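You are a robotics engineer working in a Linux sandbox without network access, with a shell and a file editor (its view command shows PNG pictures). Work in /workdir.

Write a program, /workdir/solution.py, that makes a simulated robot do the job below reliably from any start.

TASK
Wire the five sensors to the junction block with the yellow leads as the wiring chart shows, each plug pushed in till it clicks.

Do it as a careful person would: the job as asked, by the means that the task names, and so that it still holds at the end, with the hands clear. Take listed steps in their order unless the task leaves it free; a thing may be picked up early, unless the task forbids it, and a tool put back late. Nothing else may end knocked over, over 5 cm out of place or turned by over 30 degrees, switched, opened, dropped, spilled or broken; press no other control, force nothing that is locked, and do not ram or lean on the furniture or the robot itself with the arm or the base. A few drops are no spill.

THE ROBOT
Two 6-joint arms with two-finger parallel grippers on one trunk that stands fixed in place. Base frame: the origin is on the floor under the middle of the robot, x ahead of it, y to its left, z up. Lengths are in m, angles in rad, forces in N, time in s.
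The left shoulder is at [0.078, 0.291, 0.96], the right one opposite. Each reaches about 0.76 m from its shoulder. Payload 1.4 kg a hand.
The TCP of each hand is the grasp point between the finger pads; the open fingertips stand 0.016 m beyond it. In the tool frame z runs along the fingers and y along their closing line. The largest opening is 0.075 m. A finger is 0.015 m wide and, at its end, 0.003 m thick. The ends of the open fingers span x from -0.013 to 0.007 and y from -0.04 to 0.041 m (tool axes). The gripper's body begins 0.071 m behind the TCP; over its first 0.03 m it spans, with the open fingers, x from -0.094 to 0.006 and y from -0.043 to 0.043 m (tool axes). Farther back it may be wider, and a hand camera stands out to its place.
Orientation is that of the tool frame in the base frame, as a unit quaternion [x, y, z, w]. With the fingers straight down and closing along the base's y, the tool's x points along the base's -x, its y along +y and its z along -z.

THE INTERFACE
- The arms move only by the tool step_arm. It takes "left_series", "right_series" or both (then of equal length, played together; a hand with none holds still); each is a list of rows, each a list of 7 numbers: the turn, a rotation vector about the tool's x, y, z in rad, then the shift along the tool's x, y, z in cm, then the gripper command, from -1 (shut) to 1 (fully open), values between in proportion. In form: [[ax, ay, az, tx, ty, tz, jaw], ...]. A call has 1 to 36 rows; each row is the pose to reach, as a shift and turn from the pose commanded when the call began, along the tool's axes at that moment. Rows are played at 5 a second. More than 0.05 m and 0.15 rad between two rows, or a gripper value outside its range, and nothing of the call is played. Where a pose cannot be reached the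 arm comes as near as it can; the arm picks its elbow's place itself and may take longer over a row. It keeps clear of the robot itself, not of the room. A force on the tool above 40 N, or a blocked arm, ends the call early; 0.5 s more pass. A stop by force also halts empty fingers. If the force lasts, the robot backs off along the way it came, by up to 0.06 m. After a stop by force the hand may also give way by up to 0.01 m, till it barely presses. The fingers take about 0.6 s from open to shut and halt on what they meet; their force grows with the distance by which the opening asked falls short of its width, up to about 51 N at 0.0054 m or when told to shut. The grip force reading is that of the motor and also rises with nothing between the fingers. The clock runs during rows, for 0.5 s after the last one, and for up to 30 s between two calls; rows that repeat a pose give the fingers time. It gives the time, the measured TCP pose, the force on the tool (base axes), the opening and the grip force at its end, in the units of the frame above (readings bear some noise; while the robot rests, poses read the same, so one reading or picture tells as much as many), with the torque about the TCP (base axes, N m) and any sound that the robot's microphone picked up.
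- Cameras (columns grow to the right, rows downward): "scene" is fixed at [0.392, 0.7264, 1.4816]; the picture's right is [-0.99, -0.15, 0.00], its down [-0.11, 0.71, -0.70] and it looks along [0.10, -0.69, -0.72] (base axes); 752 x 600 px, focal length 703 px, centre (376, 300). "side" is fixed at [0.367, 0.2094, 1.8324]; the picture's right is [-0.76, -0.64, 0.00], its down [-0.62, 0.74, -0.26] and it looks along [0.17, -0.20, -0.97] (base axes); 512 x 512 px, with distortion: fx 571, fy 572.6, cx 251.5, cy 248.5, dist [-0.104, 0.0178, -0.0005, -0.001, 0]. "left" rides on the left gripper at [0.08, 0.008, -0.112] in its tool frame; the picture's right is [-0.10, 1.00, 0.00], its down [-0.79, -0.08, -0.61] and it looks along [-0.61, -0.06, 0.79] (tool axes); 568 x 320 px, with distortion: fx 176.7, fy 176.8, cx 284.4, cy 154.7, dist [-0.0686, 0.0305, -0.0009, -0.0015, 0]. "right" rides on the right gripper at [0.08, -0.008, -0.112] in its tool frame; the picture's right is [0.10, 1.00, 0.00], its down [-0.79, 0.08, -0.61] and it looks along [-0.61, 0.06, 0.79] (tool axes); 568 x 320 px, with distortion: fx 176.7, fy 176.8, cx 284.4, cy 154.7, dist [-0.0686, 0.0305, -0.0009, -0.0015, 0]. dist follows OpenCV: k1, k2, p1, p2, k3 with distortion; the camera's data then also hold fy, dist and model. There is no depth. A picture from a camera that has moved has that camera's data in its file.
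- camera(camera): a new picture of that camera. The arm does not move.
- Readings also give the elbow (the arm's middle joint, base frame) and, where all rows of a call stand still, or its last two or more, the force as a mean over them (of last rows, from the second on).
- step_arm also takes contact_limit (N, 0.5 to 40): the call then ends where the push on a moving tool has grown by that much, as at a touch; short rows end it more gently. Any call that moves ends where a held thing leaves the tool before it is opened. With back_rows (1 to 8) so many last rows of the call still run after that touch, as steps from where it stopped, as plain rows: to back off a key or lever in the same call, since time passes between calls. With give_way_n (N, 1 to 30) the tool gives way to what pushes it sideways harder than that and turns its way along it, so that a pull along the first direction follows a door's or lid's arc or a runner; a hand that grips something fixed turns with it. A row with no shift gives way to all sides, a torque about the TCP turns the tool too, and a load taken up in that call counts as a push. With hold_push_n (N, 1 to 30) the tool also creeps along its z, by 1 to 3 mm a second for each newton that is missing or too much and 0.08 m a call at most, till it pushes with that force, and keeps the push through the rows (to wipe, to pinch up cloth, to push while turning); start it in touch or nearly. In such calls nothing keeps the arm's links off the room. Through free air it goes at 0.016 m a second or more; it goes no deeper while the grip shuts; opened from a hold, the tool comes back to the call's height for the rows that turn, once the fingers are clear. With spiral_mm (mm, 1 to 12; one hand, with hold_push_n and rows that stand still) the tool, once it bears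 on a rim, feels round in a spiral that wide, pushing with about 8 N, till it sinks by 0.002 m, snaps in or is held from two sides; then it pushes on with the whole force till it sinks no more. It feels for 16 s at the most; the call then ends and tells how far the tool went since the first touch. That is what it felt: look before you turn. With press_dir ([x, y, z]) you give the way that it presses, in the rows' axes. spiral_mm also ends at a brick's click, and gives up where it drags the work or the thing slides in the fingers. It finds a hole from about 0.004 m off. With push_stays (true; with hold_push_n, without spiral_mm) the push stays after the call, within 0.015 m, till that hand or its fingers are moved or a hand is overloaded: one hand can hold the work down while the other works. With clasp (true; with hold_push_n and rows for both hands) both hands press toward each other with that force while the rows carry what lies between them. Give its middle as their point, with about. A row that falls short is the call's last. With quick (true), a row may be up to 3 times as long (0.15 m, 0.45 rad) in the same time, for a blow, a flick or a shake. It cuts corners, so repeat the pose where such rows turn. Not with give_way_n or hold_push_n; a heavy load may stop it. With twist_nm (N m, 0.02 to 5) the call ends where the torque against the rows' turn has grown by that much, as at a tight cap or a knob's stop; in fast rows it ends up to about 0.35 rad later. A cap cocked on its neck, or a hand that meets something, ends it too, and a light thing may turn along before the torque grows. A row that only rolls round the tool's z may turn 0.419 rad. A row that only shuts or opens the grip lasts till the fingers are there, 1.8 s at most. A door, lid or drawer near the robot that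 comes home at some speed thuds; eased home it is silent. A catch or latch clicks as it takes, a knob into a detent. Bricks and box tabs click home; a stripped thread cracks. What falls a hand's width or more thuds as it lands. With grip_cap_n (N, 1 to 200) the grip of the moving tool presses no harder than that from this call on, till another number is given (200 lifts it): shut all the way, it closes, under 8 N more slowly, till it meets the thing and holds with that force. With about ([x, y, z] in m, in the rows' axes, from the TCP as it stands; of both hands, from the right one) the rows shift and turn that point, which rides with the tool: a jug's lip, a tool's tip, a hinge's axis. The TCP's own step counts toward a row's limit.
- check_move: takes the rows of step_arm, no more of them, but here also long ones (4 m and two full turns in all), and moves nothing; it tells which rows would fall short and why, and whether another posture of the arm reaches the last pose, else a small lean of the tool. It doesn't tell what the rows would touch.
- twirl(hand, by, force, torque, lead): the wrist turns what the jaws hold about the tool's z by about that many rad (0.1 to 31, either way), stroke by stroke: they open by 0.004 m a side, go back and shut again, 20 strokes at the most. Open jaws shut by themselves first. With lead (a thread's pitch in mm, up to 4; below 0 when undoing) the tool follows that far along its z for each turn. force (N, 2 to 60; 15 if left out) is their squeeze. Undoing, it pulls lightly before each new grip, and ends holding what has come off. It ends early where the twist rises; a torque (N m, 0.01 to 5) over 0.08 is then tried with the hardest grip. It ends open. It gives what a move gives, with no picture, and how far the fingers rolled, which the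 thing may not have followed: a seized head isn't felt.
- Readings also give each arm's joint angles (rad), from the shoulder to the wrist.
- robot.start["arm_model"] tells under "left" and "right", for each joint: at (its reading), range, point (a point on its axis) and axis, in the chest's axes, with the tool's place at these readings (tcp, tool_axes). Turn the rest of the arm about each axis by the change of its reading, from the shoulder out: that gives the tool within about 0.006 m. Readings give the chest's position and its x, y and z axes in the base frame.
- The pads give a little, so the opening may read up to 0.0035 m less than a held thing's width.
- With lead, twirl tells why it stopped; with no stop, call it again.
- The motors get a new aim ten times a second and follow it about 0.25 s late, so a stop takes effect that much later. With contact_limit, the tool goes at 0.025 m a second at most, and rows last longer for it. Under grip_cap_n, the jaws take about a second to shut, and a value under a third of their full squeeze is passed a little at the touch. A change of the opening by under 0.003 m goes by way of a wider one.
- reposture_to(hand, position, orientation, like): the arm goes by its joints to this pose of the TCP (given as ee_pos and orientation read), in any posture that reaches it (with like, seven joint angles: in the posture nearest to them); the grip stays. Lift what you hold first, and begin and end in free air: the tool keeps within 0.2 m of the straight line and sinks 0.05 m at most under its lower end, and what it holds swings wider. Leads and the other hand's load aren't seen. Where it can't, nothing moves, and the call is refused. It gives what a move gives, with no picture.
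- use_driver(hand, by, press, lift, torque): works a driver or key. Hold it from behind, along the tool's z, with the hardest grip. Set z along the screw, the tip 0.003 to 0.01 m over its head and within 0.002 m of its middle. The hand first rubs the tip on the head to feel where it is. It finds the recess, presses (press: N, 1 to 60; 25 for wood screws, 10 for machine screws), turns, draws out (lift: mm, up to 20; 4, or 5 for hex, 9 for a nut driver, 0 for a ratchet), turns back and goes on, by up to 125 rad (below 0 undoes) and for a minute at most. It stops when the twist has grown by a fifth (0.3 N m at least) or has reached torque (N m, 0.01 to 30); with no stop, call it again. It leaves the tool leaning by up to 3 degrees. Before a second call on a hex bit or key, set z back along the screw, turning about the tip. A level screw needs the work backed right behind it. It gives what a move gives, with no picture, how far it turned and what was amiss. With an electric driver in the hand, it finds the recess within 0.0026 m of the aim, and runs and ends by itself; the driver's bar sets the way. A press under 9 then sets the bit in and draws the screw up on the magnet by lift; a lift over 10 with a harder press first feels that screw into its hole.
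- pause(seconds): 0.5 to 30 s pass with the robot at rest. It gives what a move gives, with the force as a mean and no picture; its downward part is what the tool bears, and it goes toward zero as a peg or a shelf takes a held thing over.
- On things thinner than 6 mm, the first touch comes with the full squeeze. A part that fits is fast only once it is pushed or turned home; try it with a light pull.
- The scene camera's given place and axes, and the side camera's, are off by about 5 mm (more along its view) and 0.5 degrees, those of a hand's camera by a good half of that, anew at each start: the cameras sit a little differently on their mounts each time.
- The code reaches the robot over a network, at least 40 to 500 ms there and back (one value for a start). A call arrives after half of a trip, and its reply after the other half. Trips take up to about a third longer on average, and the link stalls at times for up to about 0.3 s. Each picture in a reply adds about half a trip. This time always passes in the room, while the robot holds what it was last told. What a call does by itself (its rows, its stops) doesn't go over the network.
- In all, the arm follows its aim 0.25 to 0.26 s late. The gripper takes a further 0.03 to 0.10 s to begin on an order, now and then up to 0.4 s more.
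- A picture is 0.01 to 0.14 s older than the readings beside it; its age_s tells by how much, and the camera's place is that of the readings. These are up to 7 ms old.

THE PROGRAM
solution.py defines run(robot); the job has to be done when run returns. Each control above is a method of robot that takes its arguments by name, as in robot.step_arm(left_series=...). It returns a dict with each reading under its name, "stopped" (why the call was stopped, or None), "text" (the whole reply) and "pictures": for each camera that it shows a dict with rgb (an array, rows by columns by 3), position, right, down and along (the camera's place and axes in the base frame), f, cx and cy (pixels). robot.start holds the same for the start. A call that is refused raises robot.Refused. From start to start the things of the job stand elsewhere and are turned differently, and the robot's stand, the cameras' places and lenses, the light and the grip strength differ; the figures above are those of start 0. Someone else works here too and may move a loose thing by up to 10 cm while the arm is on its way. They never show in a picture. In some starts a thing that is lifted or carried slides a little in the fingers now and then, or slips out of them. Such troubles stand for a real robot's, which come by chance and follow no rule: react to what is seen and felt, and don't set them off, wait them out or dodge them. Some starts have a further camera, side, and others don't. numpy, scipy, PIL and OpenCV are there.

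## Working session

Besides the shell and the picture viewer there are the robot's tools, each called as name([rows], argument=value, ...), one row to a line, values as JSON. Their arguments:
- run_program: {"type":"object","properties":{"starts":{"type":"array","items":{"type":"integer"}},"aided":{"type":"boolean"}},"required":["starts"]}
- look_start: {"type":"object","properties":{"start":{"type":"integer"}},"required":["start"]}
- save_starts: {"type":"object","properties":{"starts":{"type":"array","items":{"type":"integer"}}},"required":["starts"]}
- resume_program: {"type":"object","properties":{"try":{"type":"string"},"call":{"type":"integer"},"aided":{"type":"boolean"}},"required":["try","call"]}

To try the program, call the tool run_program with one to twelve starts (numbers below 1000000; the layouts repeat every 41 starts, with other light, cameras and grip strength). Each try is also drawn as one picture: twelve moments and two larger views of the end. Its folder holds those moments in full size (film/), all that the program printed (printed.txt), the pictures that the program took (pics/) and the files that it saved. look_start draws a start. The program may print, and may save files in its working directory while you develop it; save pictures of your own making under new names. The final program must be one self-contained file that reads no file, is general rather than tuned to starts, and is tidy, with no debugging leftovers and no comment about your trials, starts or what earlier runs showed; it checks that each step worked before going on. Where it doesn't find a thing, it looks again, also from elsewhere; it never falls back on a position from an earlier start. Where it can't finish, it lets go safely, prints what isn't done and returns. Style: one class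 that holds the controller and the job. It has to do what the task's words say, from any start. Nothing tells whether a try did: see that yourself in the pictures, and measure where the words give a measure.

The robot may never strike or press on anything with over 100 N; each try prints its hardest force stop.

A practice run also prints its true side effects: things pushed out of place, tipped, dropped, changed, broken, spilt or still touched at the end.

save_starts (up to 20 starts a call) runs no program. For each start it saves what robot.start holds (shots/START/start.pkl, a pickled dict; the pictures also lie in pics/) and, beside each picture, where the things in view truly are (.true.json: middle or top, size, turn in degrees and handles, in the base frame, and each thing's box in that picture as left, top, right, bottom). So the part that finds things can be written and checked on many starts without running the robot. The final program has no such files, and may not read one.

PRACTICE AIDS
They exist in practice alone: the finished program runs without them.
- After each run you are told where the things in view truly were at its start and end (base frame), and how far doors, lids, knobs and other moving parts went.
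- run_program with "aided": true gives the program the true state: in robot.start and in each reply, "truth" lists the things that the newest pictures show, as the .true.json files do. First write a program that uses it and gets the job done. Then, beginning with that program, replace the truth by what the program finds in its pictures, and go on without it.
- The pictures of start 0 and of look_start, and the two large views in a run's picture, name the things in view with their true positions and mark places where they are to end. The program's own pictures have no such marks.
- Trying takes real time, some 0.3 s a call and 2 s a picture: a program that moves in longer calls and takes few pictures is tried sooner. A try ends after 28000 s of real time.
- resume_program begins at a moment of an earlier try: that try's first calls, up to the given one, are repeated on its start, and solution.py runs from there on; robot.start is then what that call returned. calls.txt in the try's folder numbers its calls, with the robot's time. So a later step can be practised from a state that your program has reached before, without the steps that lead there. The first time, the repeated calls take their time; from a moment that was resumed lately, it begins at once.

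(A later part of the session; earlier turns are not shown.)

```bash
cd /workdir && cat src/50_hand.py src/60_survey.py
```

```text
    # ------------------------------------------------------------- picking a plug

    def grip_pose(self, plug, style):
        """The pose that grips a lying plug with the fingertips down, and how it is then held."""
        heading = turn(style.yaw * UP) @ plug.way
        rotation = turn(style.lean * heading) @ axes(
            heading * np.sin(style.tilt) - UP * np.cos(style.tilt), heading)
        point = plug.waist + (WAIST - style.back) * plug.way
        corners = np.vstack([(FINGER[:3] + [-style.toe, style.radius + MM, MM]) * [1, side, 1]
                             for side in (1, -1)]) @ rotation.T + point
        depth = ((corners[:, 2] - self.ground(corners)) / rotation[2, 2]).max()
        pinch = np.array([style.toe, 0, depth])
        way = rotation.T @ heading * np.sign(np.cos(style.yaw))
        return (pose(rotation, point - rotation @ pinch),
                Record(pinch=pinch, way=way, tip=pinch + style.back * way))

    @staticmethod
    def styles(kind, tries=0):
        """Ways to grip, the best first: a plug to plug it in, to shift it or to pull, or a cable."""
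        yaws, leans = np.array([0, 0.25, -0.25]), np.array([0, 0.13, -0.13, 0.26, -0.26])
        tilts, back, radius, toe = (0.35, 0.25, 0.12), GRIP, PLUG_RADIUS, 0
        if kind != "plug":
            yaws = np.add.outer([0] if kind == "pull" else [0, np.pi], np.linspace(-1, 1, 9)).ravel()
            tilts, back, radius, toe = (0, 0.4, -0.3, -0.55, -0.8), WAIST, CABLE_RADIUS, -0.006
        if kind in ("shift", "pull"):
            leans, radius = np.r_[leans, 0.38, -0.38], PLUG_RADIUS
            back = (WAIST, 0.017, 0.036)[tries % 3]
        return sorted((Record(yaw=yaw, tilt=tilt, lean=lean, back=back, radius=radius, toe=toe * tilt,
                              cost=1.5 * abs(np.sin(yaw)) + 1.5 * abs(lean) + abs(tilt - tilts[0]))
                       for yaw, tilt, lean in itertools.product(yaws, tilts, leans)),
                      key=lambda style: style.cost)

    def plan_grip(self, hand, plug, styles):
        """The best of these ways to grip that has room and some reach to spare, or None."""
        best, lowest = None, np.inf
        for style in styles if distance(plug.waist[:2], self.links[hand].foot[:2]) < 0.75 else ():
            if style.cost >= lowest:
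                break
            tool, held = self.grip_pose(plug, style)
            cost = style.cost + 3 * max(0.12 - self.margin(hand, self.posture(hand, tool)), 0)
            if cost < lowest and held.pinch[2] < 0.0152 and all(
                    self.room(hand, shifted(tool, up * UP)) > 0.003 for up in (0, 0.03)):
                best, lowest = style, cost
        return best

    def opening(self, hand):
        return self.reading[hand + "_opening"]

    def holds_plug(self, hand):
        return 0.011 < self.opening(hand) < 0.0142

    def lower(self, hand, goal):
        """Bring the fingertips down in this pose till they touch the table; the pose there."""
        self.settle(hand, shifted(goal, 0.013 * UP), np.zeros(3), (0.0015, 0.0015, 0.004))
        for depth in (0.003, 0.006, 0.009, 0.012):
            self.glide(hand, shifted(goal, -depth * UP), 0.004, urge=1.3)
            height = self.tool(hand)[2, 3] - goal[2, 3]
            if height + depth > 0.0025:
                break
        if height > 0.0025:
            # A finger stands on a cable or on the plate's edge: draw it in and go on down.
            self.p('high', *self.err(hand, goal))  #DEV
            self.glide(hand, shifted(goal, height * UP), urge=0.5)
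            self.set_jaw(hand, self.jaw[hand] - 0.006, grip_cap_n=GENTLE)
            self.glide(hand, shifted(goal, -0.002 * UP), 0.003, urge=1)
        self.p('landed', *self.err(hand, goal), self.force(hand))  #DEV
        return shifted(goal, min(height, 0) * UP)

    def approach(self, hand, thing, style, fit):
        """Set the open fingers down around a plug or a cable, guided by the hand's camera.

        Gives the pose there, or None.
        """
        def goal(height):
            return shifted(self.grip_pose(thing, style)[0], height * UP)

        self.jaw[hand] = (AJAR + 0.016 * abs(np.sin(style.yaw))) / abs(np.cos(style.yaw))
        if not self.travel(hand, goal(0.06)):
            return None
        planned = thing.way
        for height, reach, swing in ((0.025, 0.014, np.pi), (0.013, 0.006, 0.3)):
            view = self.look(hand)
            seen = fit(view, thing.waist, thing.way, reach, swing, 9000)
            self.p('pick fit', self.on_plate(seen.waist), seen.way, seen.match)  #DEV
            if seen.match < 0.25:
                thing.missed += 1
                return None
            if not view.fixed:
                seen.waist = self.fix_height(view, seen.waist, thing.waist)
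            thing.waist, thing.way, thing.checked, thing.missed = seen.waist, seen.way, True, 0
            if thing.way @ planned < 0.8 or self.room(hand, goal(0)) < -0.002:
                return None
            self.glide(hand, goal(height))
        if (self.jaw[hand] - AJAR) * abs(style.lean) > 0.003:
            # Wide open, the lower finger of a leaning hand meets the table too early.
            self.lower(hand, goal((self.jaw[hand] - AJAR) * abs(style.lean) / 2))
            self.set_jaw(hand, AJAR, rows=4, grip_cap_n=GENTLE)
        return self.lower(hand, goal(0))

    def pick(self, hand, plug, style):
        """Grip a lying plug; how it is held, or None."""
        if self.approach(hand, plug, style, self.fit_plug) is None:
            return None
        goal, held = self.grip_pose(plug, style)
        self.set_jaw(hand, PINCH, rows=6, grip_cap_n=GENTLE)
        self.p('gentle', self.opening(hand), *self.err(hand, goal))  #DEV
        self.set_jaw(hand, PINCH, rows=3, grip_cap_n=FIRM)
        self.p('shut', self.opening(hand), self.reading[hand + '_gripper_force'], *self.err(hand, goal))  #DEV
        if not self.holds_plug(hand):
            self.let_go(hand)
            return None
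        held.tip = held.tip + held.way * ((goal - self.tool(hand))[:3, 3] @ plug.way)
        self.glide(hand, shifted(goal, 0.03 * UP), 0.01)
        return held

    def pick_cable(self, hand, spot, style):
        """Grip a cable that lies on the table; how it is held, or None."""
        goal = self.approach(hand, spot, style, self.fit_cable)
        if goal is None:
            return None
        self.glide(hand, goal, push=-2 * UP, urge=1)
        self.set_jaw(hand, 0, rows=6, grip_cap_n=2 * GENTLE)
        self.glide(hand, shifted(goal, 0.02 * UP), 0.01)
        self.p('cable', self.opening(hand)); self.look(hand, False)  #DEV
        if self.opening(hand) < MM:
            self.let_go(hand)
            return None
        return self.grip_pose(spot, style)[1]

    def lay_down(self, hand, held, goal, height):
        """Put what the hand holds on the table, in a pose as for gripping it there."""
        goal = shifted(goal, max(self.table + 0.004 - apply(goal, held.tip)[2], MM) * UP)
        if self.travel(hand, shifted(goal, 0.025 * UP), height):
            self.glide(hand, goal, 0.008)
        self.let_go(hand)

    def let_go(self, hand):
        self.pull[hand] = np.zeros(6)
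        self.glide(hand, self.tool(hand), urge=1)
        self.set_jaw(hand, max(AJAR, self.opening(hand) + 0.012), rows=3, grip_cap_n=FIRM)
        self.glide(hand, shifted(self.tool(hand), 0.04 * UP), 0.01)

    # ------------------------------------------------- turning a plug and plugging it in

    def holding(self, held, tip, azimuth, slant=0.0):
        """The tool's pose with a held plug's tip here and its tail slanting away by so much."""
        out = turn(azimuth * UP) @ self.plate[:3, 0]
        tilt = self.angle(held) - slant
        rotation = axes(out * np.sin(tilt) - UP * np.cos(tilt), -out)
        return pose(rotation, tip - rotation @ held.tip)

    @staticmethod
    def angle(held):
        """The angle between a held plug and the fingers."""
        return np.arctan2(held.way[0], held.way[2])

    @staticmethod
    def turned(held, angle):
        """The held plug once it has turned in the fingers to this angle."""
        way = np.array([np.sin(angle), 0, np.cos(angle)])
        centre = held.pinch - 0.0015 * held.way
        return Record(pinch=centre + 0.0015 * way, way=way,
                      tip=centre + way * np.linalg.norm(held.tip - centre))

    def plan_seat(self, hand, held, socket):
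        """The best azimuth from which to plug in, or None."""
        options = []
        for azimuth in np.arange(-1.6, 1.61, 0.2):
            tool = self.holding(held, self.mouth(socket), azimuth)
            room = min(self.room(hand, shifted(tool, -PIN * UP), -15 * UP, held.tip),
                       self.room(hand, shifted(tool, 0.03 * UP)))
            if room > 0.002:
                options.append(Record(azimuth=azimuth,
                                      cost=0.5 * abs(azimuth) + 100 * max(0.012 - room, 0)))
        return min(options, key=lambda option: option.cost, default=None)

    def pivot_pose(self, held, plan, slant):
        """The pose in which the held plug touches the wall at this slant."""
        clear = max(PIN_RADIUS * np.cos(slant), PLUG_RADIUS * np.cos(slant) - PIN * np.sin(slant))
        return self.holding(self.turned(held, plan.angle + slant),
                            plan.spot + clear * self.plate[:3, 0], plan.azimuth, slant)

    def plan_pivot(self, hand, held, socket):
        """Where and how far to turn a held plug so that it can go into this socket, or None."""
        apart = np.abs(WALLS[:, 1] - SOCKETS[socket, 1])
        walls, tolls = np.flatnonzero(apart < 0.2), 1.5 * apart + 0.3 * self.wall_misses
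        for other in self.seated:
            tolls += 0.5 * np.exp(-((WALLS[:, 1] - SOCKETS[other, 1]) / 0.06) ** 2)
        plans = []
        for angle in (0.6, 0.48, 0.38, 0.28, 0.18):
            seat = self.plan_seat(hand, self.turned(held, angle + 0.05), socket)
            for wall, azimuth in itertools.product(walls, (0, 0.25, -0.25) if seat else ()):
                cost = seat.cost + abs(angle - 0.4) + 2 * abs(azimuth) + tolls[wall]
                plans.append(Record(wall=wall, spot=apply(self.plate, WALLS[wall]),
                                    azimuth=azimuth, angle=angle, cost=cost))
        for plan in sorted(plans, key=lambda plan: plan.cost):
            if all(self.room(hand, self.pivot_pose(held, plan, slant), -3 * self.plate[:3, 0],
                             held.tip) > 0.002 for slant in (self.angle(held) - plan.angle, 0.1)):
                return plan
        return None

    def pivot(self, hand, held, plan):
        """Stand the plug upright in a light grip by pressing it against a wall; how it is held."""
        out, slant = turn(plan.azimuth * UP) @ self.plate[:3, 0], self.angle(held) - plan.angle
        start = self.pivot_pose(held, plan, slant)
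        if not self.travel(hand, shifted(start, 0.012 * out + 0.01 * UP)):
            return None
        self.look(hand)
        if not self.holds_plug(hand):
            return None
        self.settle(hand, shifted(start, 0.003 * out), held.tip, (0.004, 0.004, 0.002), 2)
        self.set_jaw(hand, PINCH, rows=4, grip_cap_n=LIGHT)
        flat, gaps = apply(self.pivot_pose(held, plan, 0), held.pinch), [1, 1]
        for push in np.arange(0.8, 6.3, 0.6):
            slant = max(slant - 0.3, 0)
            if not (self.glide(hand, self.pivot_pose(held, plan, slant), 0.003, -push * out, held.tip)
                    and self.holds_plug(hand)):
                break
            gaps.append((apply(self.tool(hand), held.pinch) - flat) @ out)
            if gaps[-1] < -0.0043 or (gaps[-1] < 0.0005 and gaps[-2] - gaps[-1] < 0.0012):
                break
        self.p('pivot', push, np.round(1000 * np.array(gaps[2:]), 1), self.reading[hand + '_gripper_force'])  #DEV
        self.set_jaw(hand, 0 if self.holds_plug(hand) else PINCH, rows=3, grip_cap_n=FIRM)
        view = self.look(hand, fix=False)
        wall = self.surface(view, plan.spot, self.plate[:3, 0])
        self.report(hand, self.turned(held, plan.angle), 'flat')  #DEV
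        self.glide(hand, shifted(self.tool(hand), 0.006 * out), 0.01)
        self.glide(hand, shifted(self.tool(hand), 0.006 * out + 0.04 * UP))
        if not self.holds_plug(hand):
            return None
        return self.report(hand, self.see_held([view, self.look(hand)], self.turned(held, plan.angle), wall), 'walled' if wall else 'unwalled')  #DEV
        return self.see_held([view, self.look(hand)], self.turned(held, plan.angle), wall)

    def press(self, hand, held, rotation, force):
        """Push the held plug down where it stands; how high its tip then is."""
        goal = pose(rotation, apply(self.tool(hand), held.tip) - rotation @ held.tip)
        self.glide(hand, goal, 0.002, -force * UP, held.tip, urge=1)
        self.p('press', force, np.round(1000 * (apply(self.tool(hand), held.tip) - self.at_mouth), 1), self.force(hand))  #DEV
        return apply(self.tool(hand), held.tip)[2]

    def push_home(self, hand, held, tool):
        """Lower the plug from over its socket, push it in and rock it; True once it clicks."""
        heard, top = len(self.sounds), apply(tool, held.tip)
        for _ in range(3):
            self.settle(hand, shifted(tool, 0.004 * UP), held.tip, (0.0007, 0.0007, 0.002), 3)
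            self.look(hand)
            if distance(apply(self.tool(hand), held.tip)[:2], top[:2]) < MM:
                break
        self.glide(hand, shifted(tool, -0.002 * UP), 0.002, urge=1)
        self.look(hand, False); self.report(hand, held, 'touch')  #DEV
        side, depths = tool[:3, 1], []
        for force, nod, roll in ((4, 0, 0), (9, 0, 0), (15, 0, 0), (16, 0.12, 0), (16, -0.12, 0),
                                 (17, 0, 0.1), (17, 0, -0.1), (20, 0, 0)):
            rock = turn(nod * side + roll * np.cross(side, UP))
            depths.append(top[2] - self.press(hand, held, rock @ tool[:3, :3], force))
            if "snap" in self.sounds[heard:]:
                return True
            if force == 15 and depths[2] < 0.005 and depths[2] - depths[0] < 0.002:
                break
        self.look(hand, False); self.report(hand, held, 'failed')  #DEV
        self.press(hand, held, tool[:3, :3], 1)
        return "snap" in self.sounds[heard:]

    def seat(self, hand, held, socket):
        """Plug in an upright plug, feeling around if its pin misses the hole; True if it clicks."""
        def over(plan, ahead, aside):
            tool = self.holding(held, self.mouth(socket), plan.azimuth)
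            return shifted(tool, (ahead * np.cross(tool[:3, 1], UP) + aside * tool[:3, 1]) * MM)

        self.at_mouth = self.mouth(socket)  #DEV
        for height, *offset in ((0.1, 0, 0), (0, -2, 0), (0, 2, 0), (CRUISE, 0, 0), (0, -4, 0),
                                (0, 0, 2), (0, 0, -2)):
            plan = self.plan_seat(hand, held, socket)
            if not plan:
                break
            tool = over(plan, *offset)
            near = distance(tool[:2, 3], self.tool(hand)[:2, 3]) < 0.045
            if not self.travel(hand, shifted(tool, 0.02 * UP), height if near else CRUISE):
                break
            views = [self.look(hand)]
            self.settle(hand, shifted(tool, 0.008 * UP), held.tip, 0.003, 2)
            seen = self.see_held(views + [self.look(hand)], held)
            self.report(hand, held, 'over'); self.report(hand, seen, 'again')  #DEV
            if not self.holds_plug(hand) or seen.match < 0.14:
                break
            if distance(seen.tip, held.tip) > 0.003:
                held, plan = seen, self.plan_seat(hand, seen, socket)
                if not plan:
                    break
                tool = over(plan, 0, 0)
                self.glide(hand, shifted(tool, 0.01 * UP))
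            if self.push_home(hand, held, tool):
                return True
            self.glide(hand, shifted(self.tool(hand), 0.02 * UP), 0.005)
        return False

    # ------------------------------------------------------------ telling the leads apart

    def mouth(self, socket):
        return apply(self.plate, SOCKETS[socket])

    def loose_plugs(self, views, count):
        """The count best plugs that these views show, each plug once."""
        for view in views:
            view.plugs = getattr(view, "plugs", None) or self.find_plugs(view)
        plugs = []
        for plug in sorted((p for view in views for p in view.plugs), key=lambda p: -p.match):
            bodies = [other.waist + np.arange(-0.02, 0.021, 0.005)[:, None] * other.way
                      for other in plugs]
            if plug.match > 0.25 and all(distance(b, plug.waist).min() > 0.0095 for b in bodies):
                plugs.append(Record(**vars(plug), socket=None, checked=False, missed=0))
        for plug, old in itertools.product(plugs, self.layout.ends if self.layout else []):
            if old.socket is None and distance(plug.waist, old.waist) < 0.012:
                plug.missed = old.missed
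                if old.checked and abs(plug.way @ old.way) > 0.9:
                    plug.waist, plug.way, plug.checked = old.waist, old.way, True
        return plugs[:count]

    def remembered(self, ends):
        """What the last survey says against each two of these ends being one lead's.

        As in a layout's regrets, the last two rows and columns stand for ends that aren't seen.
        """
        if not self.layout:
            return 0
        apart = distance([[end.waist] for end in ends], [old.waist for old in self.layout.ends])
        apart = np.pad(apart, (0, 2), constant_values=0.05)
        stayed = apart < 0.012
        moves = np.where(stayed, 0, 1 + 30 * apart + 6 * stayed.any(0) + 6 * stayed.any(1)[:, None])
        costs = moves[:, None, :, None] + moves[None, :, None, :] + self.layout.regrets / 2
        return np.minimum(costs.min((2, 3)), 20)

    def reopen(self, socket):
        """Note that a plug has come out of this socket, and which lead it belongs to."""
        self.seated.remove(socket)
        if self.layout and self.wiring[socket] in self.seated:
            self.layout.ends[:0] = [Record(waist=self.mouth(s), socket=s)
                                    for s in (socket, self.wiring[socket])]
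            self.layout.regrets = np.pad(self.layout.regrets, (2, 0), constant_values=100)
            self.layout.regrets[[0, 1], [1, 0]] = 0

    @staticmethod
    def regrets(costs, count):
        """For each two ends, how much dearer the cheapest count pairs get if they are a pair."""
        @functools.lru_cache(None)
        def best(free, pairs):
            if pairs == 0 or len(free) < 2 * pairs:
                return 1e6 * pairs
            first, rest = min(free), free - {min(free)}
            return min(best(rest, pairs),
                       *(costs[first, other] + best(rest - {other}, pairs - 1) for other in rest))

        ends = range(len(costs))
        totals = costs + [[best(frozenset(ends) - {a, b}, count - 1) if a != b else 1e6
                           for b in ends] for a in ends]
        return totals - totals.min()

    def clutter(self, views, places):
        """How much lies on the table around each of these places for a plug."""
        around = np.array(list(itertools.product(np.arange(-0.04, 0.031, 0.005),
                                                 np.arange(-0.024, 0.025, 0.003))))
        points = [place.waist + around @ [place.way, np.cross(UP, place.way)] for place in places]
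        black, _, cable, valid = sum(sample(self.lead_maps(view), project(view, points)).mean(1)
                                     for view in views).T
        return (black + cable + 0.01) / (valid + 0.05)

    def sort_out(self, views):
        """The loose plugs and the seated ends of unfinished leads, each with its mate if seen."""
        unfinished = [pair for pair in self.wiring.items() if not set(pair) <= self.seated]
        plugs = self.loose_plugs(views, len(SOCKETS) - len(self.seated) + 2)
        if not plugs:
            return None
        ends = plugs + [Record(waist=self.mouth(s), socket=s)
                        for s, _ in unfinished if s in self.seated]
        traces, lines = zip(*(self.trace(view, plugs) for view in views))
        loose, known = len(plugs), len(ends)
        costs = np.full((known + 2,) * 2, 10.0)
        costs[:loose, :loose] = np.minimum(np.mean(traces, 0) + np.min(traces, 0), 44) / 2
        places = np.array([end.waist for end in ends])
        costs[:known, :known] += 100 * (distance(places[:, None], places) > LEAD + 0.07)
        costs += self.remembered(ends)
        for plug, own in zip(plugs, zip(*lines)):
            plug.line = min(own, key=lambda line: line.cost)
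        doubts = np.array([70 * max(0.5 - plug.match, 0) + 0.5 * plug.line.cost + 4 * plug.missed
                           for plug in plugs] + [-1000] * (known - loose) + [24, 24])
        regrets = self.regrets(costs + doubts + doubts[:, None],
                               min(len(unfinished), known + 2) // 2)
        for end, row, doubt in zip(ends, regrets, doubts):
            end.real = row.min() < 1e-6
            end.mate = ends[row.argmin()] if end.real and row.argmin() < known else None
            end.margin, end.doubt = np.sort(row)[1], doubt
            end.other, end.tied = (end.mate or end).waist, (end.mate or end).socket is not None
        sure = sum(bool(end.mate) and end.doubt < 12 and (end.socket is None or end.margin > 6)
                   for end in ends) == len(unfinished)
        return Record(ends=ends, regrets=regrets, sure=sure, views=views)

    def look_from(self, hand, tilt, asides):
        """Views from a hand over the plate at these distances from its middle."""
        views, self.jaw[hand] = [], 0.075
        for y in asides:
            place = apply(self.plate, [0.04 + 0.1 * tilt, y * HANDS[hand], CRUISE])
            self.travel(hand, pose(axes((np.sin(tilt), 0, -np.cos(tilt)), (-1, 0, 0)), place))
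            views.append(self.look(hand))
        self.park(hand)
        return views

    def above_sockets(self, view):
        """The colours that a view shows where each socket's plug would stand."""
        points = self.mouth(slice(None))[:, None] + np.arange(0, 0.056, 0.002)[:, None] * UP
        colours = sample(view.rgb, project(view, points))
        return np.log(colours / np.percentile(view.rgb, 75, axis=(0, 1)) + 0.1)

    def inspect(self):
        """Clear views from the fixed cameras; a socket that looks empty again counts as open."""
        for hand in HANDS:
            self.park(hand)
        views = [self.look(name) for name in self.cameras]
        if views and self.seated:
            change = np.mean([np.abs(self.above_sockets(view) - self.empty[view.name])
                              for view in views], (0, 2, 3))
            socket = min(self.seated, key=lambda s: change[s])
            if change[socket] < 0.35: self.p('FAINT', socket, change[socket])  #DEV
            if change[socket] < (0.7 if "pop" in self.sounds else 0.18):
                self.p('UNSEATED', socket)  #DEV
                self.reopen(socket)
        self.sounds = []
        return views

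    def survey(self, views, closely):
        """See how the leads lie, by these views and where needed from the hands as well."""
        layout = None if closely else self.sort_out(views)
        if not (layout and layout.sure):
            for hand in HANDS:
                views = views + self.look_from(hand, 0.1, [0.32, 0.1])
            layout = self.sort_out(views)
        self.layout = layout
```

```bash
cd /workdir && cat dev/lab.py dev/sol_job.py dev/ed.py dev/ck.py dev/sm.py
```

```text
import sys, pickle, os, time
sys.path.insert(0,'/workdir/dev')
from wiring import *
np.set_printoptions(precision=4,suppress=True,linewidth=170)
def true_plate(P): return pose(np.eye(3),[0.265+0.05*round((P[0,3]-0.265)/0.05),0.04+0.05*round((P[1,3]-0.04)/0.05),0.772])
def upgrade(s):
    if s.layout and len(s.layout.regrets)==len(s.layout.ends):
        s.layout.regrets=np.pad(s.layout.regrets,(0,2),constant_values=34)
        for e in s.layout.ends: e.missed=0
class Lab(Wiring):
    """development wrapper: logs, checkpoints"""
    def __init__(s,robot,state=None):
        s.out=open('out.txt','w',buffering=1); s.log=[]
        if state:
            super().__init__(Record(start=pickle.load(open('/workdir/shots/0/start.pkl','rb')))); s.__dict__.update(pickle.load(open(state,'rb'))); s.robot=robot; s.pattern=s.plug_pattern()
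            upgrade(s)
            s.reading.update({k:v for k,v in robot.start.items()})
        else: super().__init__(robot); s.calls=0
        outer=s
        class R:
            start=robot.start; Refused=robot.Refused
            def __getattr__(_,n):
                f=getattr(robot,n)
                def g(**kw):
                    outer.calls+=1; r=f(**kw)
                    if 'truth' in r: outer.truth=r['truth']
                    if n!='camera':
                        for l in r['text'].split('\n'):
                            if l.strip() and not l.startswith(('left_','right_','chest','clock','left joints','right joints','stops so')): outer.p('   >>',n,l)
                    return r
                return g
        s.robot=R(); s.truth=robot.start.get('truth')
    def p(s,*a): print(f'[{s.calls} {s.reading["clock"]:.0f}s]',' '.join(str(round(x,4) if isinstance(x,float) else x) for x in a).replace('array','').replace('namespace','').replace('np.float64',''),file=s.out)
    def look(s,name,fix=True,tag=''):
        e0=s.tool(name) if name in HANDS else None; v=super().look(name,fix)
        if fix and name in HANDS and (not v.fixed or np.abs(s.err(name,e0)[0]).max()>4): s.p('look',name,v.fixed,np.round(v.support),*s.err(name,e0))
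        s.log.append(dict(cam=name,tag=f'{s.calls} {tag}',pic=dict(rgb=v.rgb.astype(np.uint8)),view={k:x for k,x in v.__dict__.items() if k not in('rgb','maps')},plate=s.plate,truth=s.truth,seated=set(s.seated),
                     tool={h:s.tool(h) for h in HANDS},error={h:s.error[h].copy() for h in HANDS},r={k:x for k,x in s.reading.items() if k not in('pictures','arm_model','truth')}))
        return v
    def inspect(s):
        for h in HANDS: s.park(h)
        s.checkpoint(); return super().inspect()
    def sort_out(s,views):
        t=time.time(); lay=super().sort_out(views)
        if lay: s.p('survey',len(views),'sure' if lay.sure else 'UNSURE',s.judge(lay,[l['truth'] for l in s.log[-len(views):] if l['truth']]),f'{time.time()-t:.0f}s')
        else: s.p('survey none')
        return lay
    def judge(s,lay,truths):
        """compare a layout with the truth"""
        P={}
        for k,tr in enumerate(truths):
            s.truth=tr; lead=None; n=0
            for t in tr:
                if t['name']=='sensor lead': lead=np.array(t['centre']); n=0
                if t['name']=='sensor plug':
                    n+=1; c=apply(s.own(),t['centre']); key=next((q for q in P if distance(q,c)<0.004),tuple(c))
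                    if P.get(key) is None: P[key]=lead if n<3 else None
        out=[]
        def near(e):
            c=e.waist+(0.013*UP if e.socket is not None else 0.0055*e.way); q=min(P,key=lambda q:distance(q,c)); return q if distance(q,c)<0.014 else None
        for i,e in enumerate(lay.ends):
            xy='%.0f,%.0f'%tuple(1000*s.on_plate(e.waist)[:2])
            if e.socket is not None: out.append(f'margin {e.margin:.0f}')
            elif e.real and (e.doubt>8 or not e.mate): out.append(f'{xy}:m{e.match:.2f}l{e.line.cost:.0f}'+('' if e.mate else ' single'))
            if P and e.real:
                a=near(e)
                if a is None: out.append(f'FALSE {xy}')
                elif e.mate and near(e.mate) and id(e)<id(e.mate):
                    la,lb=P[a],P[near(e.mate)]
                    if la is not None and lb is not None and distance(la,lb)>0.004: out.append(('NOTE WRONGMATE' if e.tied or e.socket is not None else 'swap')+f' {xy} {e.margin:.0f}')
        return ' '.join(out)
    def checkpoint(s,name=None):
        pickle.dump({k:({a:b for a,b in v.items() if a!='pictures'} if k=='reading' else Record(**{**vars(v),'views':[]}) if k=='layout' and v else v) for k,v in s.__dict__.items() if k not in('out','log','robot')},open(f'state_{s.calls}.pkl','wb')); s.p('CHECKPOINT',name)
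    def save(s): pickle.dump(s.log,open('log.pkl','wb'))
    def tplugs(s): return [t for t in s.truth if t['name']=='sensor plug']
    def tnear(s,p):
        t=min(s.tplugs(),key=lambda t:np.linalg.norm(np.subtract(t['centre'],p))); return np.array(t['centre']),t['tilt'],t['yaw']
    def own(s): return s.plate@np.linalg.inv(true_plate(s.plate))
    def tleads(s):
        L=[]
        for t in s.truth:
            if t['name']=='sensor lead' or (t['name']=='sensor plug' and (not L or len(L[-1])==2)): L.append([])
            if t['name']=='sensor plug': L[-1].append(Record(c=apply(s.own(),t['centre']),tilt=t['tilt']))
        return L
    def report(s,h,held,tag):
        T=s.tool(h); c=held.tip-0.0225*held.way; out=''
        P=[p for l in s.tleads() for p in l if np.linalg.norm(p.c-apply(T,c))<0.02] if s.truth else []
        if P: out=f'err {np.round(1000*(apply(np.linalg.inv(T),P[0].c)-c),1)} tilt {P[0].tilt} at {np.round(1000*s.on_plate(P[0].c),1)}'
        s.p(tag,'est',np.round(held.tip*1000,1),round(np.degrees(np.arctan2(held.way[0],held.way[2]))),round(getattr(held,'match',0),2),'tilt',round(np.degrees(np.arccos(-T[2,:3]@held.way))),out); return held
    def err(s,h,goal):
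        t=s.tool(h); return np.round((t[:3,3]-goal[:3,3])*1000,1),np.round(np.degrees(Rotation.from_matrix(t[:3,:3]@goal[:3,:3].T).as_rotvec()),1)
    def go(s,h,goal,**kw):
        q=s.posture(h,goal)
        if s.margin(h,q)<0: s.p('MARGIN',s.margin(h,q),q)
        return s.play(h,[q],**kw)
def guarded(f,state=None):
    def run(robot):
        w=Lab(robot,state)
        try: f(w)
        except Exception:
            import traceback; w.p(traceback.format_exc()); print(traceback.format_exc())
        w.save()
    return run
import sys; sys.path.insert(0,'/workdir/dev')
from lab import *
def job(w):
    if w.plate is None: w.work()
    else: w.wire()
    w.p('END',sorted(w.seated))
run=guarded(job)
def sub(f,a,b):
    f='/workdir/'+(f if '.' in f else __import__('glob').glob(f'src/{f}*',root_dir='/workdir')[0]); s=open(f).read(); assert a in s,(f,a); open(f,'w').write(s.replace(a,b))
def cut(f,a,b,new):
    f='/workdir/'+(f if '.' in f else __import__('glob').glob(f'src/{f}*',root_dir='/workdir')[0]); s=open(f).read(); i=s.index(a); j=s.index(b,i+1) if b else len(s); open(f,'w').write(s[:i]+new+s[j:])
# end-state check from the truth of aided runs
import sys,re; sys.path.insert(0,'/workdir/dev')
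from vis import *; from lab import true_plate
WANT={frozenset(p) for p in [(7,0),(8,4),(6,3),(5,1),(9,2)]}
for d in sorted(glob.glob('/workdir/runs/%03d_start*'%int(sys.argv[1]))):
    L=pickle.load(open(d+'/log.pkl','rb')); P=np.linalg.inv(true_plate(L[-1]['plate'])); pairs=set(); bad=set(); got=set()
    for l in L[-2:]:
        if l['cam'] in HANDS or not l['truth']: continue
        cur=None
        for t in l['truth']:
            if t['name']=='sensor lead': cur=[]
            if t['name']=='sensor plug':
                c=apply(P,t['centre']); e=distance(SOCKETS+0.0135*UP,c); s=int(e.argmin())
                if e[s]>0.003: bad.add(tuple(np.round(1000*c).astype(int).tolist()))
                else: got.add(s)
                if cur is not None:
                    cur.append(s if e[s]<0.01 else -1)
                    if len(cur)==2: pairs.add(frozenset(cur)); cur=None
    o=open(d+'/out.txt').read()
    print(d.split('/')[-1],'GOOD' if pairs<=WANT and not bad and 'All five' in open(d+'/printed.txt').read() else 'BAD',len(pairs),len(got),[sorted(p) for p in pairs-WANT] or '',bad or '',
          'calls',o.strip().split('\n')[-1].split()[0][1:],' '.join(f'{k.strip()}:{o.count(k)}' for k in(' PLUG',' SHIFT',' DRAG','ASIDE',' tow','pop','thud','left the tool','leant','force on','WRONGMATE','FALSE','Traceback') if o.count(k)))
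# one line per attempt
import sys,re,glob
for d in sorted(glob.glob('/workdir/runs/%03d_start%s'%(int(sys.argv[1]),sys.argv[2] if len(sys.argv)>2 else '*'))):
    print('==',d[-11:]); cur=''
    for l in open(d+'/out.txt'):
        t=l.split(); n=t[0][1:] if t else ''
        if re.search(r'\] (PLUG|SHIFT|DRAG)',l):
            if cur: print(cur)
            x=re.findall(r'-?\d*\.\d*',(l+'[').split('[',2)[2])[:2]; h=re.search(r"'(l|r)",l)
            cur=f"{n} {t[2][0]}{t[3] if t[2]=='PLUG' else ''}{h.group(1) if h else '-'} {float(x[0])*1000:.0f},{float(x[1])*1000:.0f}" if len(x)>1 else l.strip()
        elif ' high ' in l: cur+=' high'
        elif ' shut ' in l: cur+=' o%.1f'%(1000*float(t[3]))
        elif 'walled est' in l and 'err' in l: cur+=(' U' if 'unw' in l else ' w')
        elif 'touch est' in l and 'err' in l: cur+=' t'+l.split('tilt')[-1].split()[0]
        elif 'snap' in l: cur+=' OK'
        elif '>>' in l: cur+=' R' if 'out of reach' in l else ' LEFT' if 'left the tool' in l else ' {'+' '.join(t[4:])[:60]+'}'
        elif 'Error' in l or 'NOTE' in l: cur+=' !'+l.strip()[:100]
    print(cur, l.split(']')[0])
```

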